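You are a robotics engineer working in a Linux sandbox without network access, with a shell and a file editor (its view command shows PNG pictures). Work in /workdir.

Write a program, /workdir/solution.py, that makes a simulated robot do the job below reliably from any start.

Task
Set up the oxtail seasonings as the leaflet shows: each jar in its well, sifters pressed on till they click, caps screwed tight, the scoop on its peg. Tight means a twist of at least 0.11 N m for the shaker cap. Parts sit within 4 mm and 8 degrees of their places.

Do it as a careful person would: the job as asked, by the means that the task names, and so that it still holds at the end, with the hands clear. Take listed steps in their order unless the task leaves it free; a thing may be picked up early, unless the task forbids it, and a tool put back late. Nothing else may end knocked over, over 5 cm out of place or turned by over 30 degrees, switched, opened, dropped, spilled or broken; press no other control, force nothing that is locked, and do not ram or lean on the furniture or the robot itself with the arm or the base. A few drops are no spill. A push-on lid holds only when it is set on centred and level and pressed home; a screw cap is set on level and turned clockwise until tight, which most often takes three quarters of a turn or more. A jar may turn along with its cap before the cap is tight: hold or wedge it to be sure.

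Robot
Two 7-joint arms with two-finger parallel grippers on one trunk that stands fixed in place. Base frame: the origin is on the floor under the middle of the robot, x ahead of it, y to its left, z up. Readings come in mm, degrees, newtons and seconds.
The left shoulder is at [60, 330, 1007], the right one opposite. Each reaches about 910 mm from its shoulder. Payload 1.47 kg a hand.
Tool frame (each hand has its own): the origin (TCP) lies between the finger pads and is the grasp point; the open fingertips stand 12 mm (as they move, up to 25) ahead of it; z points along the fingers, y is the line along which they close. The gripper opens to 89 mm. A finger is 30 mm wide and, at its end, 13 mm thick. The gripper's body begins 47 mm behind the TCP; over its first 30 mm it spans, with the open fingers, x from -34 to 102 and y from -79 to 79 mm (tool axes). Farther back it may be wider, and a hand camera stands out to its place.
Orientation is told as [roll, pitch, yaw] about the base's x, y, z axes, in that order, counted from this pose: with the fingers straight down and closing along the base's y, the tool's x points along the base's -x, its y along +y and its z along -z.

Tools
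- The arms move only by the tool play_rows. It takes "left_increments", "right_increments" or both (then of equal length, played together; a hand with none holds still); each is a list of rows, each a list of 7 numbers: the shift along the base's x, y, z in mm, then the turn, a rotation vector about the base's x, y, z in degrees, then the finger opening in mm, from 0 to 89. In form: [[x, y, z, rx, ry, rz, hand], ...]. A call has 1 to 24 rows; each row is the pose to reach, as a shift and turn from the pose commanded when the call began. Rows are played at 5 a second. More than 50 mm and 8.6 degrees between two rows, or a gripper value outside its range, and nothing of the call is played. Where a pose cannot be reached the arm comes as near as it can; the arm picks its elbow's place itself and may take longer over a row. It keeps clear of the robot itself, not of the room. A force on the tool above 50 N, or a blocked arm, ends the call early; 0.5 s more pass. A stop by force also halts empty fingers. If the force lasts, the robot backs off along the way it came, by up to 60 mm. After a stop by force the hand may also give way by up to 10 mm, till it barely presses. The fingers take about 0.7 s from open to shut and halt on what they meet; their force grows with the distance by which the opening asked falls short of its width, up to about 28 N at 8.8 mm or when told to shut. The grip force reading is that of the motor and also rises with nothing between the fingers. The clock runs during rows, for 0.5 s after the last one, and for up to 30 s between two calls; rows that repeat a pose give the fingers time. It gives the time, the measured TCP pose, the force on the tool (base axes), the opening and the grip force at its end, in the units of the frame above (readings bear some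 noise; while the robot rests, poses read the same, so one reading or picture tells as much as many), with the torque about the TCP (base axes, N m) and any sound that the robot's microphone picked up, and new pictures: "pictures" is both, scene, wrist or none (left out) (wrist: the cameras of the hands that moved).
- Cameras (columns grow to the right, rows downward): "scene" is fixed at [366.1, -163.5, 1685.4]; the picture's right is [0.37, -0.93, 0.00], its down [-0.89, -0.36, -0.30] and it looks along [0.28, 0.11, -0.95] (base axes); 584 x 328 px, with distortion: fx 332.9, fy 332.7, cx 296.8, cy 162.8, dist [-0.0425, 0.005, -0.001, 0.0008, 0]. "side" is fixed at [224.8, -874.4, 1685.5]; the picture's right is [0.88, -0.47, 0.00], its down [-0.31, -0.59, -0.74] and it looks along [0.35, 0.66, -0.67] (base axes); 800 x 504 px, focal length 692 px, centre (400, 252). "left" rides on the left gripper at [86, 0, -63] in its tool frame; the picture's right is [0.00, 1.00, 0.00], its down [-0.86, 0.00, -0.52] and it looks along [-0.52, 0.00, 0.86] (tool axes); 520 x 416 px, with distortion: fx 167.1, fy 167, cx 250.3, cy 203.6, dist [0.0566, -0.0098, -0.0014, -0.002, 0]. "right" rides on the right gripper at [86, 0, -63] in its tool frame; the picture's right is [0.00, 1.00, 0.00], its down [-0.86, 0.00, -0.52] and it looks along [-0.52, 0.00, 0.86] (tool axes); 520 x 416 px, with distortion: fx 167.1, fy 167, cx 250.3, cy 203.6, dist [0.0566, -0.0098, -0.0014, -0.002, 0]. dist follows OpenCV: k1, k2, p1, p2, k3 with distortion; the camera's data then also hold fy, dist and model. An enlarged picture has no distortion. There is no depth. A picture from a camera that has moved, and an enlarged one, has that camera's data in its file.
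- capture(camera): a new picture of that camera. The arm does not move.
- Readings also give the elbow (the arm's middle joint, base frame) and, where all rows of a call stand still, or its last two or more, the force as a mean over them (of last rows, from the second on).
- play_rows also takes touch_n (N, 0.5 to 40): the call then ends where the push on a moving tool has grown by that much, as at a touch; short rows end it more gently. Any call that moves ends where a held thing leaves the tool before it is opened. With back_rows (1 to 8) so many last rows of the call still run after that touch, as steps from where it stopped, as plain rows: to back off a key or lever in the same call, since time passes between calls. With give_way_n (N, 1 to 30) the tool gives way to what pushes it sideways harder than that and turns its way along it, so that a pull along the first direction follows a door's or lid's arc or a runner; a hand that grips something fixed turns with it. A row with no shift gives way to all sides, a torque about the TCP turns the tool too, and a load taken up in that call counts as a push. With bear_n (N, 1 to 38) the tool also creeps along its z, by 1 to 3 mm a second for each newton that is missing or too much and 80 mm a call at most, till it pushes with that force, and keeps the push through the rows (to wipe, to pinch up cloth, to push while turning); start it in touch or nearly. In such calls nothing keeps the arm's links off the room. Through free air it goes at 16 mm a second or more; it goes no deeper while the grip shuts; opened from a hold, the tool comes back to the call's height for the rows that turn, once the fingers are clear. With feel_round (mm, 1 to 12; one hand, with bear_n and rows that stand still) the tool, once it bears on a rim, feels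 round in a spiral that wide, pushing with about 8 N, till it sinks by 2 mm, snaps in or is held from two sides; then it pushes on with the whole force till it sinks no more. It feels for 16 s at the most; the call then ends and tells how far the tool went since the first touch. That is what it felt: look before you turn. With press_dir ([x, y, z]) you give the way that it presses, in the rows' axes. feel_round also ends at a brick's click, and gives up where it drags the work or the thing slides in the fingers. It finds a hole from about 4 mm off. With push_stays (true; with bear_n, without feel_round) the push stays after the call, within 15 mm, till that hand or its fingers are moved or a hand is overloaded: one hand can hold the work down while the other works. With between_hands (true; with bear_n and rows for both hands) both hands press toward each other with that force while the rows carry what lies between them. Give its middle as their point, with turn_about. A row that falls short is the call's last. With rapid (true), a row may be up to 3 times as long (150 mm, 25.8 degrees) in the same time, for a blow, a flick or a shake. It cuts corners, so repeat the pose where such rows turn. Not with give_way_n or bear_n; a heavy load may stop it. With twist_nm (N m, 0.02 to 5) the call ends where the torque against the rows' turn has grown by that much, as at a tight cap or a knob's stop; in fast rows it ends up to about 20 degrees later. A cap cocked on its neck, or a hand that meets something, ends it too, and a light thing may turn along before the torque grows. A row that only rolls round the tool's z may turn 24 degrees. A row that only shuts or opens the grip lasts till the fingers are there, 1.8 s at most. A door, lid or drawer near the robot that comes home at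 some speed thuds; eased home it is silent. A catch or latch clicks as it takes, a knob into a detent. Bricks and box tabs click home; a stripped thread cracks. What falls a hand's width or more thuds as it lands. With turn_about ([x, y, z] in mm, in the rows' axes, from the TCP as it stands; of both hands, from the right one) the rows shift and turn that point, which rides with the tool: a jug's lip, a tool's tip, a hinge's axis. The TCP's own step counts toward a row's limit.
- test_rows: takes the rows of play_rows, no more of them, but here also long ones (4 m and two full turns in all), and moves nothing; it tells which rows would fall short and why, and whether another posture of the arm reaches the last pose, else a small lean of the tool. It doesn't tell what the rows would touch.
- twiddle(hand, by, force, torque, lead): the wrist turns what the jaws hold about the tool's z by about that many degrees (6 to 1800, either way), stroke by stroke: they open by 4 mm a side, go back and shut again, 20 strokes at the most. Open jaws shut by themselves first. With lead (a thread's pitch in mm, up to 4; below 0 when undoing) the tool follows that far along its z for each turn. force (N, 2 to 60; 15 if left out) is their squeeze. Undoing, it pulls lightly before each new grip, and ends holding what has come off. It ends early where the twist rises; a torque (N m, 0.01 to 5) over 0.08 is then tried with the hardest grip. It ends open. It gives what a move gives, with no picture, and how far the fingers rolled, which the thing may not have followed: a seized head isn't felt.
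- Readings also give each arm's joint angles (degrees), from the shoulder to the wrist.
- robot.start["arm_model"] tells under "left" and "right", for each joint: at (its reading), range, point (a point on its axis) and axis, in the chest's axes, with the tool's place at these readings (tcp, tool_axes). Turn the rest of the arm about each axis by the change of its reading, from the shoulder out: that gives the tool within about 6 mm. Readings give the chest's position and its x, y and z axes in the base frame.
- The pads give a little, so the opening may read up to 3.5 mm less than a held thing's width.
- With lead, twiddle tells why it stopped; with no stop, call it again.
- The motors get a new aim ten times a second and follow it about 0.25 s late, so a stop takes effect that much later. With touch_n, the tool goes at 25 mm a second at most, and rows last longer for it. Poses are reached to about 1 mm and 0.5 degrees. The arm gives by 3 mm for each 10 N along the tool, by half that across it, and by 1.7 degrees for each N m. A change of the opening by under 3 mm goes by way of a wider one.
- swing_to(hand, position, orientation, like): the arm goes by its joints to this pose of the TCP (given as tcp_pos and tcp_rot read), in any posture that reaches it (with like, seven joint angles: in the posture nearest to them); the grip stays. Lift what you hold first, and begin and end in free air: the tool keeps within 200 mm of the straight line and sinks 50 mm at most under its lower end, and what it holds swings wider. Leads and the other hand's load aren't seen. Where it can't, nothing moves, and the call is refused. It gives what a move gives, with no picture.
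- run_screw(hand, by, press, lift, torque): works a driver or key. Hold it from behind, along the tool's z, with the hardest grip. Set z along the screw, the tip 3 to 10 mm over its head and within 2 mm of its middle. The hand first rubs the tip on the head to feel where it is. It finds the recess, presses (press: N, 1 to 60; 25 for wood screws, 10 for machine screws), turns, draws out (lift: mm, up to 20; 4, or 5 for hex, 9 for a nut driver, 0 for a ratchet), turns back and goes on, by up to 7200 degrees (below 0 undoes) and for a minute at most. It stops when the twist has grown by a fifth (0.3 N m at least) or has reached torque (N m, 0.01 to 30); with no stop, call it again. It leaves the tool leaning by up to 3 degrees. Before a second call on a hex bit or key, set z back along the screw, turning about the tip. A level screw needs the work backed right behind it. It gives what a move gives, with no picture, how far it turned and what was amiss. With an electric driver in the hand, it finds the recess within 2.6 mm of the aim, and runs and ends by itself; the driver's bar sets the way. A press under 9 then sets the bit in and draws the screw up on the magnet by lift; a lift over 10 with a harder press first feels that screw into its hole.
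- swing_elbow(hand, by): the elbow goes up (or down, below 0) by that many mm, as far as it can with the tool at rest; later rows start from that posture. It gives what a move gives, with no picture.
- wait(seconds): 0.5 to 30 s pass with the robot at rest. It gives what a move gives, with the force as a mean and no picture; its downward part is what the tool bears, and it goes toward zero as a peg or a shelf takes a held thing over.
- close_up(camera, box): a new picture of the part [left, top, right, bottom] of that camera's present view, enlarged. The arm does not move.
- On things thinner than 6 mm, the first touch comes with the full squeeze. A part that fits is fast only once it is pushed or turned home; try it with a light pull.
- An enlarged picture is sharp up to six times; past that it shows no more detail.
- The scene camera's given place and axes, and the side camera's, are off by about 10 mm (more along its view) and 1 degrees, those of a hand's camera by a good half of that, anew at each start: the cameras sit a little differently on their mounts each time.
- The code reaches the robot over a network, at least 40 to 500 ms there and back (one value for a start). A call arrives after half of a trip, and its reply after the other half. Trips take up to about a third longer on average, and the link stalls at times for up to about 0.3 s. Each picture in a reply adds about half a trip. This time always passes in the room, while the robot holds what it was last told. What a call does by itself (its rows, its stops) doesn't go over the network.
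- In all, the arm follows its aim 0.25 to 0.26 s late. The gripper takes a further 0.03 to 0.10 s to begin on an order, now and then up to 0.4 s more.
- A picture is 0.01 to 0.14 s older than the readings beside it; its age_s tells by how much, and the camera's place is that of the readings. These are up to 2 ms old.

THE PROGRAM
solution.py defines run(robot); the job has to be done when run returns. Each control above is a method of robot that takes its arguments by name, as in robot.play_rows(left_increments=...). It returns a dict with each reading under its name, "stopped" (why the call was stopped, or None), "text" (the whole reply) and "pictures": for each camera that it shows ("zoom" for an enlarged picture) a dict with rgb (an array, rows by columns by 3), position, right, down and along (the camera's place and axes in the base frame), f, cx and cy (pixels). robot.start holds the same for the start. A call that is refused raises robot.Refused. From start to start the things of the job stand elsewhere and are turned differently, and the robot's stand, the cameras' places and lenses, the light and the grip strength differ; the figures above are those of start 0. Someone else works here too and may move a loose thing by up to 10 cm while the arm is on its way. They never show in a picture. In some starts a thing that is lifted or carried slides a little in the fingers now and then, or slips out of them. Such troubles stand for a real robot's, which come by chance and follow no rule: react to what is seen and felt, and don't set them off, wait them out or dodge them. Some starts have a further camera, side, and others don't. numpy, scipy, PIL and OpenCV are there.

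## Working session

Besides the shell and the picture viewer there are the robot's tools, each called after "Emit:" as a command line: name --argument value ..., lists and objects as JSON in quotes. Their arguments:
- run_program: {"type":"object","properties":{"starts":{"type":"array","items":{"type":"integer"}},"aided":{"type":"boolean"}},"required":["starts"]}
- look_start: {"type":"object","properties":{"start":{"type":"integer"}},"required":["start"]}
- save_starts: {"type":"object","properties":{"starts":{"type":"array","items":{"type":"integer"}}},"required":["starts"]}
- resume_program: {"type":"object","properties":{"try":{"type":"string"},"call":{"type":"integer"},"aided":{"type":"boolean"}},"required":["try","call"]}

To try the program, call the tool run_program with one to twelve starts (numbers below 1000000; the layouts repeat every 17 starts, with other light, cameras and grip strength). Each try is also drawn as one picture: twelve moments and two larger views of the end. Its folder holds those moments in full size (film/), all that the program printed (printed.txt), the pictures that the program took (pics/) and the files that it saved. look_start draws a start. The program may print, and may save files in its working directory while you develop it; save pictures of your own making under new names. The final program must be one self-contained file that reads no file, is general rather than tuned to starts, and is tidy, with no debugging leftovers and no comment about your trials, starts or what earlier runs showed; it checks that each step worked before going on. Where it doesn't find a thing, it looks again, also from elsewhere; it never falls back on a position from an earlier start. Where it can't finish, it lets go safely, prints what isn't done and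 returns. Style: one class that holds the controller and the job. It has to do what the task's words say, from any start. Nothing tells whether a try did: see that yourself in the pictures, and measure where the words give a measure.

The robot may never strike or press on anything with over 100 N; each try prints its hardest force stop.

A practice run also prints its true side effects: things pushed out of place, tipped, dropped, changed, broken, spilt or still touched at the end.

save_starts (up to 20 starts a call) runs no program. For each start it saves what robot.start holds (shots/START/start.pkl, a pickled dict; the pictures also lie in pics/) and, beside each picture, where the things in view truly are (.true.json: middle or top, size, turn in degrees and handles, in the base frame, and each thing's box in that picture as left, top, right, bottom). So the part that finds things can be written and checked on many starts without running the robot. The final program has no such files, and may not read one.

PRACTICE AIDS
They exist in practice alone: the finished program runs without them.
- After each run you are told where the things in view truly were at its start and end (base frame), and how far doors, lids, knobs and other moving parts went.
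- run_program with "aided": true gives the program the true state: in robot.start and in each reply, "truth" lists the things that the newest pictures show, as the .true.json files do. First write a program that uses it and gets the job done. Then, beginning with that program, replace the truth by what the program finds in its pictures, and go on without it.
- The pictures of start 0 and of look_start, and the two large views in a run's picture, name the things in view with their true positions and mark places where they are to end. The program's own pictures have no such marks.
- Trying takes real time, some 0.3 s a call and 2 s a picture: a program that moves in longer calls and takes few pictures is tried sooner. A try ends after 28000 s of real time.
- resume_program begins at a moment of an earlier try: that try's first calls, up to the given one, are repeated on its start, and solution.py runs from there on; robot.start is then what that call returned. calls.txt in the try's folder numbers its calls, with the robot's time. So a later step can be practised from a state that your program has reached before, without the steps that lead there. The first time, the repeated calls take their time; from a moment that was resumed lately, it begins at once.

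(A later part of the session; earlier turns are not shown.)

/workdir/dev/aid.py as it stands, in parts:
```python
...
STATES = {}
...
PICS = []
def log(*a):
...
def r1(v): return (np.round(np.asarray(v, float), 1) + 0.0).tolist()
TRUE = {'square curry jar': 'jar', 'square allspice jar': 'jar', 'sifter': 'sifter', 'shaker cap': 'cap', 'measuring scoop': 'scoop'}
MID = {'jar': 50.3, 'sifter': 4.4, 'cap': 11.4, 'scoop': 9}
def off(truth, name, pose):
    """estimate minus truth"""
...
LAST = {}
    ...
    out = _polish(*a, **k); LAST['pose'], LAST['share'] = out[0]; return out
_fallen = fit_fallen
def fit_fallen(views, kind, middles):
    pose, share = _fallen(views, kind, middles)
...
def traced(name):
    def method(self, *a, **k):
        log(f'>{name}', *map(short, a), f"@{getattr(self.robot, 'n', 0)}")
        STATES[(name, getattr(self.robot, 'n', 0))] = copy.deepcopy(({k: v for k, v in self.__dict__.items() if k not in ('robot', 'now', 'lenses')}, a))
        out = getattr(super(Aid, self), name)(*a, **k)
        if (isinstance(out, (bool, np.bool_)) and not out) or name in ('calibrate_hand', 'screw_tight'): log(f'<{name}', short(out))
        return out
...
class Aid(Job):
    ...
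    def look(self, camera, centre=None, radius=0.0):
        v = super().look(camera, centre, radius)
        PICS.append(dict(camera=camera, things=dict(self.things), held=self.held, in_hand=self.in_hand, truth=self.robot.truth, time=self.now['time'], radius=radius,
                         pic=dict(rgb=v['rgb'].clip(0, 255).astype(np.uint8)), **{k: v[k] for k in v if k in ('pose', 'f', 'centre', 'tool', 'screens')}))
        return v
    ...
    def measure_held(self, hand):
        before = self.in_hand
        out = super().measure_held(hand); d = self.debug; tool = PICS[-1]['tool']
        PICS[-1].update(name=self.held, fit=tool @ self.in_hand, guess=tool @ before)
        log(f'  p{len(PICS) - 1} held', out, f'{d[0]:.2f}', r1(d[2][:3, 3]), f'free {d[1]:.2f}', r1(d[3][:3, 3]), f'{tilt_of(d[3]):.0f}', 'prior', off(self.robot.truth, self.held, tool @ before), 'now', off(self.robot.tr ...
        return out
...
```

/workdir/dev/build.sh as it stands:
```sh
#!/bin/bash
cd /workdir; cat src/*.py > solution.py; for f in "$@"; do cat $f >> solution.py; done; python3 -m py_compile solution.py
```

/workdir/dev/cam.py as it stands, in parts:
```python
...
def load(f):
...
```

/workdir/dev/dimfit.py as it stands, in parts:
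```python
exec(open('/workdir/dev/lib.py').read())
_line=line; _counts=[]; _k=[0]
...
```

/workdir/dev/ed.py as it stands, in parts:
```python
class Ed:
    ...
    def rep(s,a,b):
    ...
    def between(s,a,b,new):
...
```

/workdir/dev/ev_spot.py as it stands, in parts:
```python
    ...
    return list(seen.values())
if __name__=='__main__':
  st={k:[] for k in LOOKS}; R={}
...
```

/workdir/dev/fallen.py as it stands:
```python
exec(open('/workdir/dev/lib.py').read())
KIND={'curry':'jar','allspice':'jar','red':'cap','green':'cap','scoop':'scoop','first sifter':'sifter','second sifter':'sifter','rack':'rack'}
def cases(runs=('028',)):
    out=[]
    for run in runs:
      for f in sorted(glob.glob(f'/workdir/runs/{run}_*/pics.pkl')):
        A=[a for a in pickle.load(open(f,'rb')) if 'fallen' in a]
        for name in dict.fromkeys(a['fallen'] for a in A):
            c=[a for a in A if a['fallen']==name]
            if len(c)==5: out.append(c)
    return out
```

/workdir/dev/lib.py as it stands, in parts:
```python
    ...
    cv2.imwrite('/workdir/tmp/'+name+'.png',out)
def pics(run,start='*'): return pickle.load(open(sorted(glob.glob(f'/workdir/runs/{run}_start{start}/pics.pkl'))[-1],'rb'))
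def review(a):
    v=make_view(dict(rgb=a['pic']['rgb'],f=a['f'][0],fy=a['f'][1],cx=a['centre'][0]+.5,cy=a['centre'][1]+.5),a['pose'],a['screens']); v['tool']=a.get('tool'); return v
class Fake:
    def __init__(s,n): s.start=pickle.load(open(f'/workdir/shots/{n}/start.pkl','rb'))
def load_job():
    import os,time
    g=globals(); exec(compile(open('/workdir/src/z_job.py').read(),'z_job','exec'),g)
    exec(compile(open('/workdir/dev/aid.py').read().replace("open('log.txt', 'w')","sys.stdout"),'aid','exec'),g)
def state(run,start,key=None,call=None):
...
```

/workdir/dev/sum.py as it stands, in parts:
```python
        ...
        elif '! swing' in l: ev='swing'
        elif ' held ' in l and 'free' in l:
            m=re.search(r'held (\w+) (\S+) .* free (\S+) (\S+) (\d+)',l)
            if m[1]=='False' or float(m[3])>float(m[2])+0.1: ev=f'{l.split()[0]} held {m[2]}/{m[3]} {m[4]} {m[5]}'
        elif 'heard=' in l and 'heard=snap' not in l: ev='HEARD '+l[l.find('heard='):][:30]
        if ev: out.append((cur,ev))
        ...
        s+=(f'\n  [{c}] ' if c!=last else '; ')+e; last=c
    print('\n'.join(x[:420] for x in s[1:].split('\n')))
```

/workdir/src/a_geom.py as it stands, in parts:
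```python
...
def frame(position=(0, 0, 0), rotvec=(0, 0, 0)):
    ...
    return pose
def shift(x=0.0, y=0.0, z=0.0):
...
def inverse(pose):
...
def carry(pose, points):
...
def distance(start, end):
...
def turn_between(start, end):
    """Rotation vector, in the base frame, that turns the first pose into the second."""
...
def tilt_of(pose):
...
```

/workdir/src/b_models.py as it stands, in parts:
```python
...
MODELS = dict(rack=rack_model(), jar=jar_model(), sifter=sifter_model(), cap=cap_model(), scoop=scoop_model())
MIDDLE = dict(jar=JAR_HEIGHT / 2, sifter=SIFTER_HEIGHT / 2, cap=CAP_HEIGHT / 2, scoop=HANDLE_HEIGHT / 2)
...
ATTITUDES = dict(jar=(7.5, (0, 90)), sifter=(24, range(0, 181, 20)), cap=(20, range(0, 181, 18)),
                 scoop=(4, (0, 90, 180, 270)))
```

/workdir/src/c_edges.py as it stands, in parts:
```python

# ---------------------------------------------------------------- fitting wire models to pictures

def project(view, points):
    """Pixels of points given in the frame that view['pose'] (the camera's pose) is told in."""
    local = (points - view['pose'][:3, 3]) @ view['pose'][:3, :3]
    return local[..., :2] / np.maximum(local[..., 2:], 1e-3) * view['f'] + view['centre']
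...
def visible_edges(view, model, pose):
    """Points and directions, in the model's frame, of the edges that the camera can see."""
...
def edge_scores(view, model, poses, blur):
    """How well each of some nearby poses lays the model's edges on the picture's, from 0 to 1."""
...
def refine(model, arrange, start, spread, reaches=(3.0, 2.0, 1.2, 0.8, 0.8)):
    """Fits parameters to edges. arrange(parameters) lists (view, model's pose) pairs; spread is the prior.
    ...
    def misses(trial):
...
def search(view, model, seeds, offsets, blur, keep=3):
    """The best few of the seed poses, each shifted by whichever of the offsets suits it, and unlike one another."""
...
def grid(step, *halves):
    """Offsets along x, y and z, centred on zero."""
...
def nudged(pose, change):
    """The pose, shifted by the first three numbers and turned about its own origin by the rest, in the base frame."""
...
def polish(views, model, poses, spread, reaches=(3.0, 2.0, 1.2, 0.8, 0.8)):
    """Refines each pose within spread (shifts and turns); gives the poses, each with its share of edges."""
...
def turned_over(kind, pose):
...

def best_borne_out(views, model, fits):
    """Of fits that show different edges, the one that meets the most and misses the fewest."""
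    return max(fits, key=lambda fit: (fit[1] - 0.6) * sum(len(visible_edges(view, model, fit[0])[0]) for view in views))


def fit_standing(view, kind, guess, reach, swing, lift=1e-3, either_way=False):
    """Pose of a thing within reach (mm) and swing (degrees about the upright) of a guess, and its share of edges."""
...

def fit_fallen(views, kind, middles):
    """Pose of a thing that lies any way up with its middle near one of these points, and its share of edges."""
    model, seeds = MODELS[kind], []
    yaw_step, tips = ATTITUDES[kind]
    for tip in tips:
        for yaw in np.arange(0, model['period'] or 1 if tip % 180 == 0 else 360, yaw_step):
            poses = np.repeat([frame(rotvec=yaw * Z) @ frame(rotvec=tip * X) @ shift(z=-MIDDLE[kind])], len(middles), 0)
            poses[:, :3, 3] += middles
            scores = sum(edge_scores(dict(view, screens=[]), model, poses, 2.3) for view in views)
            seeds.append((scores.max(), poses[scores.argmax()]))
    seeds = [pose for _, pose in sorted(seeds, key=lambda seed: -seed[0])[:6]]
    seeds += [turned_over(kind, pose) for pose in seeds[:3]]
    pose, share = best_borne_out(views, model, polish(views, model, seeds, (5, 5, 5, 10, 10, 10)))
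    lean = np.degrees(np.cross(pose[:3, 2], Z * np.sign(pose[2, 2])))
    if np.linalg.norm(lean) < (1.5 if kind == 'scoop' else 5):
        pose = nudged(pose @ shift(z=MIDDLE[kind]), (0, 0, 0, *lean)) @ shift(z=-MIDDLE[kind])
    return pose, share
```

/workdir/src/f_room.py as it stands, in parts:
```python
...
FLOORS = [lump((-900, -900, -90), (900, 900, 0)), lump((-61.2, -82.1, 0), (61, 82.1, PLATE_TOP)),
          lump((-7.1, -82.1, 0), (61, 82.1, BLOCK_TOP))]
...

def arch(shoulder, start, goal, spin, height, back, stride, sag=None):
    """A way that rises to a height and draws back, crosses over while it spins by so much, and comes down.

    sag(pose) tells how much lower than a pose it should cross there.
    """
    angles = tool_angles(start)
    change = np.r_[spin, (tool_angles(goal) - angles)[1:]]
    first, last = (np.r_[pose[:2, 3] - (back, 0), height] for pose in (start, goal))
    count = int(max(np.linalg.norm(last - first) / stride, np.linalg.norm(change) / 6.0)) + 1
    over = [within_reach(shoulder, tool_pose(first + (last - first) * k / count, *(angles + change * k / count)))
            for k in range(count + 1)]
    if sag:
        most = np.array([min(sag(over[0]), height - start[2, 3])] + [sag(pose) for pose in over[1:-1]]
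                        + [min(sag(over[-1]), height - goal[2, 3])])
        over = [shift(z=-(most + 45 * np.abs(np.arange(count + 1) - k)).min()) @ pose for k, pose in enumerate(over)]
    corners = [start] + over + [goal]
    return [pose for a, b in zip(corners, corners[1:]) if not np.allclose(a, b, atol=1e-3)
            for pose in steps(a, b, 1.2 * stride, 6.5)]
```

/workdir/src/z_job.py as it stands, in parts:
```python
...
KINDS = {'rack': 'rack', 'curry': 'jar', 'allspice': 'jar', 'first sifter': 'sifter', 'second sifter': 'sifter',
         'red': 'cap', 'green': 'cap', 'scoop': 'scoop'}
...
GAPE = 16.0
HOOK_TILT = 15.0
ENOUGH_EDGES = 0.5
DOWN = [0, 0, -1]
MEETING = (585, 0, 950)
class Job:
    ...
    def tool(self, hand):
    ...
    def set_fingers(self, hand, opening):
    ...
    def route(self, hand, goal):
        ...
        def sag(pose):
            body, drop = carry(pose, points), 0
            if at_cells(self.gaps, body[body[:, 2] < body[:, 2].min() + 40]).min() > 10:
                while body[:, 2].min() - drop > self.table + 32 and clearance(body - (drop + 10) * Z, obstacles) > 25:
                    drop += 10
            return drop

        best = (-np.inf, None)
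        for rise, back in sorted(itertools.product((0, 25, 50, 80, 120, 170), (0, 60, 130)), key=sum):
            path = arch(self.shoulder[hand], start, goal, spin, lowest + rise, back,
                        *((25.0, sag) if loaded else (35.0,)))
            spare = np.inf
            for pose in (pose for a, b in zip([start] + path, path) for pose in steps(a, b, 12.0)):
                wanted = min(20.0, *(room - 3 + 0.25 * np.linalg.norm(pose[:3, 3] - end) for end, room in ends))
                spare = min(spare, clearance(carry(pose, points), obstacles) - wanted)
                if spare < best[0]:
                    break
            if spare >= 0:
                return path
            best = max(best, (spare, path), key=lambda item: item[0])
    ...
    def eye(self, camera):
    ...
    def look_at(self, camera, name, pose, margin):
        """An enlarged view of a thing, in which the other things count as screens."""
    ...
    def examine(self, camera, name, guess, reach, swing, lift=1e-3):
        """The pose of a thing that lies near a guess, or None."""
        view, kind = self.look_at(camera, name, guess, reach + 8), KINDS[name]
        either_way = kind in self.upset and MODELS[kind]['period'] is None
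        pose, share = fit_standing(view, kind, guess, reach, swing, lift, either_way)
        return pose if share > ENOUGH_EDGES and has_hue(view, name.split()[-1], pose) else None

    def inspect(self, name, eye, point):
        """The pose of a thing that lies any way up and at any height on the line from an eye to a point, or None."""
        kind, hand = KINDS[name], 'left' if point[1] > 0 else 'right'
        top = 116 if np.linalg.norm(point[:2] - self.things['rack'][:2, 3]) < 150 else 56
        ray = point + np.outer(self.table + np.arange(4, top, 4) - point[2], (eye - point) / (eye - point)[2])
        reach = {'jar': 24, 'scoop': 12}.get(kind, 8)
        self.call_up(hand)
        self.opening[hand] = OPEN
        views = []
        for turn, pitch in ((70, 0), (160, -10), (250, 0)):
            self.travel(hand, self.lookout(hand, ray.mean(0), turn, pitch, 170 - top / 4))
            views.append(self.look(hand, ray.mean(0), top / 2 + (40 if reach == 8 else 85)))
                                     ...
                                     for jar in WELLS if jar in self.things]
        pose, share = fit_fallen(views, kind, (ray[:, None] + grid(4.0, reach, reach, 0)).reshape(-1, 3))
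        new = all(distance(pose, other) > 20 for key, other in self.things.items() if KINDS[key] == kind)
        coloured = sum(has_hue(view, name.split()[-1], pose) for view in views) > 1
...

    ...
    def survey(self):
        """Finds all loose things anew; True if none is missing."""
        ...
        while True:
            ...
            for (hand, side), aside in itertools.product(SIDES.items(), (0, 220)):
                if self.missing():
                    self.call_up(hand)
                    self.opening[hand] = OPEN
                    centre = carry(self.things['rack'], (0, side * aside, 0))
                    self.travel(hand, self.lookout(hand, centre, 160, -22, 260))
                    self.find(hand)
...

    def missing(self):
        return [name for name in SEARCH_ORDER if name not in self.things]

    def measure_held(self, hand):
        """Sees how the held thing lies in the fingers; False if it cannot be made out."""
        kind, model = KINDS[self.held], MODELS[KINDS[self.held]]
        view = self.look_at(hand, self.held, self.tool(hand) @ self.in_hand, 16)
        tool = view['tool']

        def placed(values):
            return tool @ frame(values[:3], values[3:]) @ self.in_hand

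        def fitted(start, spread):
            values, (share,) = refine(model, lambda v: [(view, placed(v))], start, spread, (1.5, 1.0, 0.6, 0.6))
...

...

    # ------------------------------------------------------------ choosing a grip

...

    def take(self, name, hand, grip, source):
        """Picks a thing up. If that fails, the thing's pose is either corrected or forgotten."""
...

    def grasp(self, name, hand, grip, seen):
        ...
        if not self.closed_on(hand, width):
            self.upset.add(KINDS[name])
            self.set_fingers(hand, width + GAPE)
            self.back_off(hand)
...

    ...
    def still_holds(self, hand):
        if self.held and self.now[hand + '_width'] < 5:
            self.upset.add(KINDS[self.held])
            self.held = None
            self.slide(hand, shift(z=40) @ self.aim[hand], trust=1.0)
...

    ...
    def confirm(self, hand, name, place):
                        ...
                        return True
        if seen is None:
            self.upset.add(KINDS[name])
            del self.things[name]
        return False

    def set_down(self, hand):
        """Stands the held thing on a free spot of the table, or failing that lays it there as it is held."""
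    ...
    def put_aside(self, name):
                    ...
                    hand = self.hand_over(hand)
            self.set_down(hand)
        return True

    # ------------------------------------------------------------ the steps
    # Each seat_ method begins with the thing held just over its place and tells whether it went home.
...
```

```bash
cd /workdir && cat > dev/mk_held.py <<'EOF'
exec(open('/workdir/dev/lib.py').read())
out=[]
for f in sorted(glob.glob('/workdir/runs/02[4-9]_start*/pics.pkl')):
    for i,a in enumerate(pickle.load(open(f,'rb'))):
        if a.get('held') and 'guess' in a and 'args' not in a:
            b=dict(a,src=f.split('/')[-2]+f' p{i}'); b['pic']=dict(png=cv2.imencode('.jpg',a['pic']['rgb'],[1,96])[1]); out.append(b)
pickle.dump(out,open('/workdir/tmp/held.pkl','wb')); print(len(out), sum(bool(a['truth']) for a in out))
EOF
python3 dev/mk_held.py; ls -la tmp/held.pkl
cat > dev/ev_held.py <<'EOF'
exec(open('/workdir/dev/lib.py').read())
load_job()
H=pickle.load(open('/workdir/tmp/held.pkl','rb'))
for a in H: a['pic']['rgb']=cv2.imdecode(a['pic']['png'],1)
def cands(a):
    kind=KINDS[a['held']]; model=MODELS[kind]; view=review(a); tool=a['tool']; in_hand=inverse(tool)@a['guess']
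    def placed(v): return tool@frame(v[:3],v[3:])@in_hand
    offsets = grid(1.5, 13.5, 0, 18) @ tool[:3, :3].T
    out=[]
    for angle in grid(4.0,28)[:,0]:
        seed,=search(view,model,[tool @ shift(z=15) @ frame(rotvec=angle * Y) @ shift(z=-15) @ in_hand],offsets,1.0,1)
        ch=inverse(tool)@seed@inverse(in_hand)
        v,(s,)=refine(model,lambda v:[(view,placed(v))],np.r_[ch[:3,3],turn_between(np.eye(4),ch)],(3,.5,3,1,5,1),(1.5,1,.6,.6))
        p=placed(v); n=len(visible_edges(view,model,p)[0])
        out.append((angle,s,n,edge_scores(view,model,seed[None],1.0)[0],(inverse(tool)@p)[:3,3]-in_hand[:3,3],v[4],p))
    return view,out
if __name__=='__main__':
    for a in H:
        if a['src'] in sys.argv[1:]:
            print(a['src'])
            for c in cands(a)[1]: print(c[0],f'{c[1]:.2f}',c[2],f'{c[3]:.2f}',c[4],f'{c[5]:.0f}')
EOF
python3 dev/ev_held.py "029_start113 p44"
```

```text
270 165
-rw-r--r-- 1 agent agent 16063264 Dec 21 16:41 tmp/held.pkl
029_start113 p44
-28.0 0.69 48 0.75 [-3.25  0.34 -6.28] -31
-24.0 0.65 48 0.74 [-1.61 -0.08 -6.31] -28
-20.0 0.54 62 0.69 [-0.49 -0.41 -4.8 ] -19
-16.0 0.56 66 0.69 [-3.33 -0.12 -2.92] -18
-12.0 0.59 74 0.66 [-2.17 -0.68 -2.86] -11
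-8.0 0.79 78 0.68 [-1.59 -0.78 -2.39] -1
-4.0 0.79 78 0.69 [-1.59 -0.78 -2.39] -1
0.0 0.79 78 0.68 [-1.58 -0.78 -2.39] -1
4.0 0.79 78 0.60 [-1.58 -0.78 -2.39] -1
8.0 0.79 78 0.58 [-1.58 -0.78 -2.39] -1
12.0 0.82 78 0.57 [-1.6  -0.77 -2.38] -1
16.0 0.67 78 0.52 [-1.55 -0.77 -2.4 ] -1
20.0 0.47 79 0.48 [ 3.18  0.28 -5.92] 9
24.0 0.32 81 0.42 [-3.79  0.05 -9.13] 22
28.0 0.30 81 0.45 [-6.06  0.1  -4.18] 27
```

```bash
cd /workdir && cat > dev/ev_held2.py <<'EOF'
exec(open('/workdir/dev/ev_held.py').read().split("if __name__")[0])
import time
from multiprocessing import Pool
def one(i):
    a=H[i]; t=time.process_time()
    view,C=cands(a); kind=KINDS[a['held']]; model=MODELS[kind]
    (p,s),=polish([view],model,[a['guess']],(2,2,.3,.3,.3,.3),(2.0,1.2,.8,.6,.6))
    return C,(p,s,len(visible_edges(view,model,p)[0])),time.process_time()-t
with Pool(2) as P: R=P.map(one,range(len(H)))
pickle.dump(R,open('/workdir/tmp/held_c.pkl','wb')); print(np.mean([r[2] for r in R]))
EOF
OMP_NUM_THREADS=1 timeout 570 python3 dev/ev_held2.py
```

```text
1.822750892607407
```

```bash
cd /workdir && cat > dev/ev_held3.py <<'EOF'
exec(open('/workdir/dev/ev_held.py').read().split("if __name__")[0])
R=pickle.load(open('/workdir/tmp/held_c.pkl','rb'))
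def err(a,p):
    if not a['truth']: return None
    k=KINDS[a['held']]; c=carry(p,MID[k]*Z)
    t=min((t for t in a['truth'] if TRUE.get(t['name'])==k),key=lambda t:np.linalg.norm(c-t['centre']))
    return np.linalg.norm(c-t['centre']),abs(tilt_of(p)-t['tilt'])
E={}
for a,(C,(p0,s0,n0),_) in zip(H,R):
    k=KINDS[a['held']]
    for base in (0.3,0.45,0.6):
      for pen in (0,0.15,0.3):
        C2=[c for c in C if c[0]%8==0]
        b=max(C2,key=lambda c:(c[1]-base)*c[2]-pen*abs(c[5])*n0/78)
        p=b[6] if (b[1]-base)*b[2]-pen*abs(b[5])*n0/78>(s0+0.1-base)*n0 else p0
        d=distance(p,a['fit']); 
        if (base,pen)==(0.45,0.15) and (d>1.2 or np.linalg.norm(turn_between(p,a['fit']))>4): print(a['src'],k,f'{s0:.2f}/{n0} {b[1]:.2f}/{b[2]}',b[4],f'{b[5]:.0f}',f'd{d:.1f}',err(a,p) and np.round(err(a,p),1),err(a,p) and np.round(err(a,a['fit']),1))
        if a['truth']: E.setdefault((base,pen),[]).append(err(a,p))
    if a['truth']: E.setdefault('old',[]).append(err(a,a['fit']))
for k,v in E.items(): v=np.array(v); print(k,v.mean(0),np.percentile(v,95,axis=0),v.max(0))
EOF
python3 dev/ev_held3.py
```

```text
024_start1 p26 jar 0.67/126 0.83/126 [-1.52 -1.3  -0.74] 1 d2.8 [0.8 0.1] [2.7 0.6]
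024_start5 p22 jar 0.56/126 0.79/126 [1.68 0.32 4.85] 5 d1.3 [2.  1.1] [1.5 0.2]
025_start1 p22 scoop 0.77/65 0.89/64 [-0.68 -0.84 -2.88] -0 d2.3 [2.5 0.2] [1.2 0.8]
025_start2 p55 scoop 0.83/81 0.95/82 [ 1.54  1.11 -0.77] 1 d1.3 [1.1 0.6] [1.6 0.1]
025_start6 p30 jar 0.90/126 0.65/126 [-3.52 -0.75 -8.93] -9 d1.4 [1.5 0.4] [1.5 0.6]
026_start12 p22 jar 0.67/126 0.73/126 [-0.54 -0.02  5.37] 2 d5.9 [6.  0.9] [0.7 0.7]
026_start12 p26 jar 0.54/126 0.75/126 [ 4.18 -0.3  12.01] 7 d2.3 [1.8 3.3] [0.8 0.2]
027_start102 p26 jar 0.50/126 0.63/126 [0.73 0.73 5.54] 0 d5.6 None None
027_start102 p49 scoop 0.82/98 0.77/99 [-5.63  0.    7.28] -0 d1.6 None None
027_start103 p30 jar 0.52/126 0.69/126 [ 4.29 -0.56  9.36] 6 d3.5 None None
027_start105 p48 scoop 0.63/98 0.79/100 [-5.36  0.41  6.69] 0 d7.9 None None
027_start106 p61 scoop 0.82/80 0.91/74 [ 1.52 -1.28  2.65] -3 d1.7 None None
027_start109 p22 scoop 0.69/105 0.82/105 [1.44 1.36 0.57] -1 d5.4 None None
029_start101 p26 jar 0.52/126 0.90/126 [-1.93 -0.03 -1.08] 0 d3.1 None None
029_start113 p22 jar 0.38/126 0.71/126 [ 5.67 -0.53 18.81] 9 d8.3 None None
029_start113 p23 jar 0.65/126 0.82/126 [2.73 0.87 8.57] 6 d3.1 None None
029_start113 p44 cap 0.35/77 0.79/78 [-1.58 -0.78 -2.39] -1 d4.3 None None
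029_start113 p45 cap 0.65/48 0.77/78 [ 1.63 -1.14  3.93] 30 d4.4 None None
029_start113 p46 cap 0.54/48 0.76/78 [ 1.04 -1.06  1.66] 31 d8.7 None None
029_start113 p48 cap 0.56/48 0.65/48 [ 1.31 -0.62 -5.62] -11 d9.5 None None
029_start113 p49 cap 0.71/48 0.87/78 [-4.72 -0.57  4.64] 19 d6.8 None None
029_start113 p50 cap 0.71/48 0.81/78 [-4.95 -0.38  4.68] 19 d6.7 None None
(0.3, 0) [1.06 0.52] [1.89 1.06] [6.9  6.33]
(0.3, 0.15) [1.07 0.55] [1.89 1.06] [6.9  6.42]
(0.3, 0.3) [1.07 0.52] [1.89 0.98] [6.9  6.42]
(0.45, 0) [1.07 0.52] [1.89 1.06] [6.9  6.33]
(0.45, 0.15) [1.04 0.49] [1.89 0.98] [5.95 4.48]
(0.45, 0.3) [1.04 0.49] [1.89 0.93] [5.95 6.42]
(0.6, 0) [1.04 0.48] [1.89 0.98] [5.95 4.48]
(0.6, 0.15) [1.04 0.49] [1.89 0.98] [5.95 4.48]
(0.6, 0.3) [1.04 0.46] [1.89 0.93] [5.95 3.34]
old [1.   0.45] [1.65 0.89] [4.09 4.65]
```

```bash
cd /workdir && sed -i 's/C2=\[c for c in C if c\[0\]%8==0\]/C2=C/; s/==(0.45,0.15)/==(0.6,0)/' dev/ev_held3.py && python3 dev/ev_held3.py
```

```text
024_start1 p26 jar 0.67/126 0.83/126 [-1.52 -1.3  -0.74] 1 d2.8 [0.8 0.1] [2.7 0.6]
024_start5 p22 jar 0.56/126 0.79/126 [1.68 0.32 4.85] 5 d1.3 [2.  1.1] [1.5 0.2]
025_start1 p56 scoop 0.81/74 0.95/76 [ 0.76  0.65 -1.97] 1 d1.6 [1.1 0.3] [0.7 0.4]
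025_start2 p55 scoop 0.83/81 0.95/82 [ 1.54  1.11 -0.77] 1 d1.3 [1.1 0.6] [1.6 0.1]
025_start6 p30 jar 0.90/126 0.68/126 [2.01 1.06 1.32] 3 d1.4 [1.5 0.4] [1.5 0.6]
026_start10 p54 scoop 0.83/89 0.93/89 [ 0.11 -0.02 -1.95] 1 d1.2 [1.8 0.6] [1.  0.1]
027_start102 p26 jar 0.50/126 0.76/126 [ 3.86 -0.1   6.96] 4 d8.0 None None
027_start106 p61 scoop 0.82/80 0.91/74 [ 1.52 -1.28  2.65] -3 d1.7 None None
027_start107 p23 jar 0.60/126 0.87/126 [ 0.83 -1.22  2.76] 3 d2.8 None None
027_start109 p22 scoop 0.69/105 0.82/105 [1.44 1.36 0.57] -1 d5.4 None None
029_start101 p26 jar 0.52/126 0.90/126 [-1.93 -0.03 -1.08] 0 d3.1 None None
029_start113 p44 cap 0.35/77 0.82/78 [-1.6  -0.77 -2.38] -1 d4.3 None None
029_start113 p45 cap 0.65/48 0.77/78 [ 1.63 -1.14  3.93] 30 d4.4 None None
029_start113 p46 cap 0.54/48 0.76/78 [ 1.04 -1.06  1.66] 31 d8.7 None None
029_start113 p47 cap 0.62/48 0.73/48 [ 0.8  -0.78 -4.48] -9 d4.5 None None
029_start113 p48 cap 0.56/48 0.69/48 [ 0.68 -0.86 -3.93] -8 d10.9 None None
029_start113 p49 cap 0.71/48 0.87/78 [-4.72 -0.58  4.64] 19 d6.8 None None
029_start113 p50 cap 0.71/48 0.81/78 [-4.95 -0.38  4.68] 19 d6.8 None None
(0.3, 0) [1.01 0.47] [1.84 1.06] [5.39 4.48]
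(0.3, 0.15) [1.01 0.5 ] [1.83 1.06] [5.39 6.42]
(0.3, 0.3) [1.01 0.47] [1.83 0.98] [5.39 6.42]
(0.45, 0) [1.01 0.47] [1.84 1.06] [5.39 4.48]
(0.45, 0.15) [1.01 0.48] [1.81 1.06] [5.39 4.48]
(0.45, 0.3) [1.01 0.47] [1.83 0.98] [5.39 6.42]
(0.6, 0) [1.01 0.47] [1.84 1.06] [5.39 4.48]
(0.6, 0.15) [1.01 0.48] [1.81 1.06] [5.39 4.48]
(0.6, 0.3) [1.01 0.45] [1.81 0.98] [5.39 2.19]
old [1.   0.45] [1.65 0.89] [4.09 4.65]
```

```bash
cd /workdir && cat dev/ed.py && cat > tmp/e1.py <<'EOF'
exec(open('/workdir/dev/ed.py').read())
z=Ed('/workdir/src/z_job.py')
z.rep("""        view, kind = self.look_at(camera, name, guess, reach + 8), KINDS[name]
        either_way = kind in self.upset and MODELS[kind]['period'] is None
        pose, share = fit_standing(view, kind, guess, reach, swing, lift, either_way)
""","""        view = self.look_at(camera, name, guess, reach + 8)
        pose, share = fit_standing(view, KINDS[name], guess, reach, swing, lift)
""")
z.rep("""        pose, share = fit_fallen(views, kind, (ray[:, None] + grid(4.0, reach, reach, 0)).reshape(-1, 3))
""","""        pose, share = fit_fallen(views, kind, (ray[:, None] + grid(4.0, reach, reach, 0)).reshape(-1, 3),
                                 (self.things['rack'], FLOORS))
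""")
a=z.s.index("        kind, model = KINDS[self.held], MODELS[KINDS[self.held]]\n        view = self.look_at(hand") if hasattr(z,'s') else None
EOF
python3 - <<'EOF'
print(open('/workdir/dev/ev_fallen.py').read())
EOF
```

```text
class Ed:
    def __init__(s,p): s.p='/workdir/'+p; s.s=open(s.p).read()
    def rep(s,a,b):
        assert s.s.count(a)==1,(s.s.count(a),a); s.s=s.s.replace(a,b); s.save()
    def between(s,a,b,new):
        i=s.s.index(a); j=s.s.index(b,i); s.s=s.s[:i]+new+s.s[j:]; s.save()
    def save(s): open(s.p,'w').write(s.s)
exec(open('/workdir/dev/fallen.py').read())
import time
from multiprocessing import Pool
C=pickle.load(open('/workdir/tmp/cases.pkl','rb'))
def one(i):
    c=C[i]; name=c[0]['fallen']; kind=KIND[name]; t=c[0]['true']; true=np.array(t['centre'],float); things={k:v for k,v in c[0]['things'].items() if k!=name}
    over=review(c[0]); eye=over['pose'][:3,3]
    def barred(points):
        mask=points[...,0]>890
        for k,p in things.items():
            if KIND[k]==kind: mask|=hidden(eye,eye+(points-eye)*1.6,p,bounds(LUMPS[kind],-2.0))
        return mask
    S=spot(over,name.split()[-1],740,barred); h=LOOKS[name.split()[-1]][2]
    onplane=eye+(true-eye)*(740+h-eye[2])/(true[2]-eye[2])
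    d=[np.linalg.norm(p[:2,3]-onplane[:2]) for p,_ in S]; k=int(np.argmin(d)) if S else -1
    if k<0 or d[k]>25: return f'{i} {name[-6:]} NOT SPOTTED {np.round(d)}',None
    g=S[k][0][:3,3]+h*Z; ray=(eye-g)/(eye-g)[2]
    middles=(g+np.arange(4-h,116-h,4.0)[:,None,None]*ray+grid(4.0,8,8,0)).reshape(-1,3)
    views=[review(c[2]),review(c[4])] if len(sys.argv)<2 else [review(a) for a in c[2:]]
    for v in views: v['screens']=v['screens']+[(p,bounds(LUMPS[KIND[k]],-3.0)[:1]) for k,p in things.items() if KIND[k]=='jar']
    t0=time.time(); pose,share=fit_fallen(views,kind,middles)
    im=cv2.resize(draw(views[0],MODELS[kind],pose,k=1),(260,208),interpolation=cv2.INTER_AREA)
    return f"{i} {name[-6:]} rank {k} score {S[k][1]:.2f} d{d[k]:.0f} share {share:.2f} off {np.round(carry(pose,MIDDLE[kind]*Z)-true,1)} tilt {tilt_of(pose):.0f}/{t['tilt']} hue {[has_hue(v,name.split()[-1],pose) for v in views]} {time.time()-t0:.0f}s",im
R=Pool(2).map(one,range(len(C)),1)
for r in R: print(r[0])
tile([r[1] for r in R if r[1] is not None],6,'a')
```

```bash
cd /workdir && cat > tmp/e1.py <<'EOF'
exec(open('/workdir/dev/ed.py').read())
z=Ed('src/z_job.py')
z.rep("""        view, kind = self.look_at(camera, name, guess, reach + 8), KINDS[name]
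        either_way = kind in self.upset and MODELS[kind]['period'] is None
        pose, share = fit_standing(view, kind, guess, reach, swing, lift, either_way)
""","""        view = self.look_at(camera, name, guess, reach + 8)
        pose, share = fit_standing(view, KINDS[name], guess, reach, swing, lift)
""")
z.rep("""grid(4.0, reach, reach, 0)).reshape(-1, 3))
""","""grid(4.0, reach, reach, 0)).reshape(-1, 3), self.table)
""")
z.between("        kind, model = KINDS[self.held], MODELS[KINDS[self.held]]\n        view = self.look_at(hand","    # ------------------------------------------------------------ choosing a grip",
"""        view = self.look_at(hand, self.held, self.tool(hand) @ self.in_hand, 16)
        in_hand, share = fit_held(view, KINDS[self.held], self.in_hand)
        if share > ENOUGH_EDGES:
            self.in_hand = in_hand
        return share > ENOUGH_EDGES

""")
z.rep("""ENOUGH_EDGES = 0.5
""","")
z.rep("""            path = arch(self.shoulder[hand], start, goal, spin, lowest + rise, back,
                        *((25.0, sag) if loaded else (35.0,)))
""","""            path = arch(self.shoulder[hand], start, goal, spin, lowest + rise, back,
                        *((25.0, sag, self.things['rack'][0, 3] - 130) if loaded else (35.0,)))
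""")
z.rep("""        self.set_down(hand)
        return False

    def put(self""","""        name = self.held
        self.set_down(hand)
        self.forget(name)
        return False

    def put(self""")
z.rep("""        if seen is None:
            self.upset.add(KINDS[name])
            del self.things[name]
        return False
""","""        if seen is None:
            self.forget(name)
        return False
""")
z.rep("""    def missing(self):
""","""    def forget(self, name):
        \"\"\"Notes that a thing has to be found anew and may lie any way up.\"\"\"
        self.things.pop(name, None)
        self.upset.add(KINDS[name])

    def missing(self):
""")
z.rep("""            self.upset.add(KINDS[name])
            self.set_fingers(hand, width + GAPE)""","""            self.forget(name)
            self.set_fingers(hand, width + GAPE)""")
z.rep("""            self.upset.add(KINDS[self.held])
            self.held = None""","""            self.forget(self.held)
            self.held = None""")
z.rep("""            self.upset.add(KINDS[name])
            for _, place""","""            self.forget(name)
            for _, place""")
z.rep("""            if self.missing():
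                self.survey()
            if name not in self.things:
                continue
""","""            if self.missing() and not self.survey() and name not in self.things:
                self.survey()
            if name not in self.things:
                return False
""")
c=Ed('src/c_edges.py')
c.rep("""# ---------------------------------------------------------------- fitting wire models to pictures
""","""# ---------------------------------------------------------------- fitting wire models to pictures

ENOUGH_EDGES = 0.5

""")
c.between("def best_borne_out","    lean = np.degrees(np.cross",'''def support(views, model, fit):
    """By how many the edge points that a fit meets outnumber those that it misses."""
    pose, share = fit
    return (2 * share - 1) * sum(len(visible_edges(view, model, pose)[0]) for view in views)


def fit_standing(view, kind, guess, reach, swing, lift=1e-3):
    """Pose of a thing within reach (mm) and swing (degrees about the upright) of a guess, and its share of edges."""
    model = MODELS[kind]
    turn_step = {'jar': 7.5, 'scoop': 2.0, 'rack': 1.5}.get(kind)
    swing = min(swing, (model['period'] or 0) / 2)
    yaws = grid(turn_step, swing)[:, 0] if turn_step else [0]
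    step = max(1.2, reach / 22)
    seeds = search(view, model, [nudged(guess, (0, 0, 0, 0, 0, yaw)) for yaw in yaws], grid(step, reach, reach, 0),
                   0.75 * step)
    return polish([view], model, seeds, (4, 4, lift, 1e-3, 1e-3, 6 if turn_step else 1e-3), (2.0, 1.2, 0.8, 0.8))[0]


def fit_held(view, kind, in_hand):
    """Pose, in the tool's frame, of a thing that may have slid between the pads, and its share of edges."""
    model, tool = MODELS[kind], view['tool']
    offsets = grid(1.5, 13.5, 0, 18) @ tool[:3, :3].T

    def placed(values):
        return tool @ frame(values[:3], values[3:]) @ in_hand

    def slid(angle):
        turned = tool @ shift(z=15) @ frame(rotvec=angle * Y) @ shift(z=-15) @ in_hand
        change = inverse(tool) @ search(view, model, [turned], offsets, 1.0, 1)[0] @ inverse(in_hand)
        values, (share,) = refine(model, lambda v: [(view, placed(v))], np.r_[change[:3, 3], angle * Y],
                                  (3, 0.5, 3, 1, 5, 1), (1.5, 1.0, 0.6, 0.6))
        return placed(values), share

    kept = polish([view], model, [tool @ in_hand], (2, 2, 0.3, 0.3, 0.3, 0.3), (2.0, 1.2, 0.8, 0.6, 0.6))[0]
    moved = max(map(slid, grid(4.0, 28)[:, 0]), key=lambda fit: support([view], model, fit))
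    pose, share = moved if support([view], model, (moved[0], moved[1] - 0.1)) > support([view], model, kept) else kept
    return inverse(tool) @ pose, share


def fit_fallen(views, kind, middles, table):
    """Pose of a thing that lies any way up with its middle near one of these points, and its share of edges."""
    model, (yaw_step, tips) = MODELS[kind], ATTITUDES[kind]

    def best_place(yaw, tip):
        poses = np.repeat([frame(rotvec=yaw * Z) @ frame(rotvec=tip * X) @ shift(z=-MIDDLE[kind])], len(middles), 0)
        poses[:, :3, 3] += middles
        scores = sum(edge_scores(dict(view, screens=[]), model, poses, 2.3) for view in views)
        return scores.max(), poses[scores.argmax()]

    def merit(fit):
        sunk = table - carry(fit[0], model['edges'][:, 0])[:, 2].min()
        return support(views, model, (fit[0], fit[1] - 0.1 * max(sunk - 2, 0)))

    seeds = [max((best_place(yaw, tip) for yaw in np.arange(0, model['period'] or 1 if tip % 180 == 0 else 360, yaw_step)),
                 key=lambda seed: seed[0]) for tip in tips]
    seeds = [pose for _, pose in sorted(seeds, key=lambda seed: -seed[0])[:7]]
    seeds += [turned_over(kind, pose) for pose in seeds[:3]]
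    pose, share = max(polish(views, model, seeds, (5, 5, 5, 10, 10, 10)), key=merit)
''')
f=Ed('src/f_room.py')
f.rep("""def arch(shoulder, start, goal, spin, height, back, stride, sag=None):""","""def arch(shoulder, start, goal, spin, height, back, stride, sag=None, nearest=0.0):""")
f.rep("""    sag(pose) tells how much lower than a pose it should cross there.
""","""    sag(pose) tells how much lower than a pose it should cross there; it draws back no farther than x = nearest.
""")
f.rep("""    first, last = (np.r_[pose[:2, 3] - (back, 0), height] for pose in (start, goal))
""","""    first, last = (np.array([np.clip(nearest, x - back, x), y, height]) for x, y in (start[:2, 3], goal[:2, 3]))
""")
a=Ed('dev/aid.py')
a.rep("def fit_fallen(views, kind, middles):\n    pose, share = _fallen(views, kind, middles)","def fit_fallen(views, kind, *a):\n    pose, share = _fallen(views, kind, *a)")
a.between("        out = super().measure_held(hand); d = self.debug","    def take(self",'''        out = super().measure_held(hand); tool = PICS[-1]['tool']
        PICS[-1].update(name=self.held, fit=tool @ self.in_hand, guess=tool @ before)
        log(f'  p{len(PICS) - 1} held', out, f"{LAST['held']:.2f}", r1((self.in_hand - before)[:3, 3]), f'{np.linalg.norm(turn_between(before, self.in_hand)):.0f}', 'prior', off(self.robot.truth, self.held, tool @ before), 'now', off(self.robot.truth, self.held, tool @ self.in_hand))
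        return out
''')
a.rep("_fallen = fit_fallen\n","_fallen, _held = fit_fallen, fit_held\ndef fit_held(*a):\n    out = _held(*a); LAST['held'] = out[1]; return out\n")
a.rep("pic=dict(rgb=v['rgb'].clip(0, 255).astype(np.uint8))","pic=dict(jpg=cv2.imencode('.jpg', v['rgb'].clip(0, 255).astype(np.uint8), [1, 95, cv2.IMWRITE_JPEG_SAMPLING_FACTOR, cv2.IMWRITE_JPEG_SAMPLING_FACTOR_444])[1])")
a.rep("copy.deepcopy(({k: v for k, v in self.__dict__.items() if k not in ('robot', 'now', 'lenses')}, a))","copy.deepcopy(({k: v for k, v in self.__dict__.items() if k not in ('robot', 'now', 'lenses', 'gaps')}, a))\n        STATES[(name, getattr(self.robot, 'n', 0))][0]['gaps'] = self.gaps")
l=Ed('dev/lib.py')
l.rep("def pics(run,start='*'): return pickle.load(open(sorted(glob.glob(f'/workdir/runs/{run}_start{start}/pics.pkl'))[-1],'rb'))",
"""def pics(run,start='*'):
    A=pickle.load(open(sorted(glob.glob(f'/workdir/runs/{run}_start{start}/pics.pkl'))[-1],'rb'))
    for a in A:
        if 'jpg' in a['pic']: a['pic']['rgb']=cv2.imdecode(a['pic']['jpg'],1)
    return A""")
s=Ed('dev/sum.py')
s.between("        elif ' held ' in l and 'free' in l:","        elif 'heard=' in l","""        elif ' held ' in l and 'prior' in l and 'free' not in l:
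            m=re.search(r'held (\\w+) (\\S+) (\\S+) (\\d+)',l)
            if m[1]=='False' or max(map(abs,eval(m[3])))>2.9 or int(m[4])>3: ev=f'{l.split()[0]} held {m[2]} {m[3]} {m[4]}'
        elif l.startswith('DROP') or l.startswith('>hand_over'): ev=l
""")
s.rep("print('\\n'.join(x[:420] for x in s[1:].split('\\n')))","print('\\n'.join(x[:420] for x in s[1:].replace('swing; ','').replace('; swing','').split('\\n') if not x.endswith('] swing') and not x.endswith('] >feel_in')))")
e=Ed('dev/ev_fallen.py')
e.rep("for p,_ in S]","for p in S]"); e.rep("g=S[k][0][:3,3]","g=S[k][:3,3]"); e.rep("kind,middles)","kind,middles,739.5)"); e.rep(" score {S[k][1]:.2f}","")
EOF
python3 tmp/e1.py && dev/build.sh dev/aid.py && OMP_NUM_THREADS=1 timeout 570 python3 dev/ev_fallen.py 3
```

```text
Traceback (most recent call last):
  File "/workdir/dev/ev_fallen.py", line 4, in <module>
    C=pickle.load(open('/workdir/tmp/cases.pkl','rb'))
                  ~~~~^^^^^^^^^^^^^^^^^^^^^^^^^^^^^^^
FileNotFoundError: [Errno 2] No such file or directory: '/workdir/tmp/cases.pkl'
```

```bash
cd /workdir && cat dev/fallen.py | head -30
```

```text
exec(open('/workdir/dev/lib.py').read())
KIND={'curry':'jar','allspice':'jar','red':'cap','green':'cap','scoop':'scoop','first sifter':'sifter','second sifter':'sifter','rack':'rack'}
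def cases(runs=('028',)):
    out=[]
    for run in runs:
      for f in sorted(glob.glob(f'/workdir/runs/{run}_*/pics.pkl')):
        A=[a for a in pickle.load(open(f,'rb')) if 'fallen' in a]
        for name in dict.fromkeys(a['fallen'] for a in A):
            c=[a for a in A if a['fallen']==name]
            if len(c)==5: out.append(c)
    return out
```

```bash
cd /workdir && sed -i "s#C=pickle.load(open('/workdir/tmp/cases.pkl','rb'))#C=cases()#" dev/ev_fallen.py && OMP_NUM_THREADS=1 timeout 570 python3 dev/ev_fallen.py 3
```

```text
0 sifter rank 0 d1 share 0.87 off [-0.7  0.3  0.6] tilt 180/180 hue [True, True, True] 16s
1 sifter rank 0 d2 share 0.94 off [-0.3  0.1  0.2] tilt 180/180 hue [True, True, True] 16s
2 red rank 0 d1 share 0.87 off [-0.3  0.3  0.6] tilt 90/90 hue [True, True, True] 24s
3 green rank 0 d7 share 0.81 off [-0.3  0.2 -0.5] tilt 11/11 hue [True, True, True] 20s
4 sifter rank 0 d0 share 0.89 off [0.6 0.5 0.7] tilt 180/180 hue [True, True, True] 17s
5 red rank 0 d5 share 0.84 off [-0.1  0.4  0.4] tilt 101/101 hue [True, True, True] 24s
6 sifter rank 0 d5 share 0.89 off [0.4 0.2 0.1] tilt 180/180 hue [True, True, True] 14s
7 red rank 0 d2 share 0.91 off [ 0.6  0.7 -0.3] tilt 0/0 hue [True, True, True] 19s
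8 sifter rank 2 d2 share 0.90 off [ 0.5 -0.   1.1] tilt 180/180 hue [True, True, True] 16s
9 sifter rank 0 d1 share 0.96 off [-0.2 -0.2  1.2] tilt 0/0 hue [True, True, True] 14s
```

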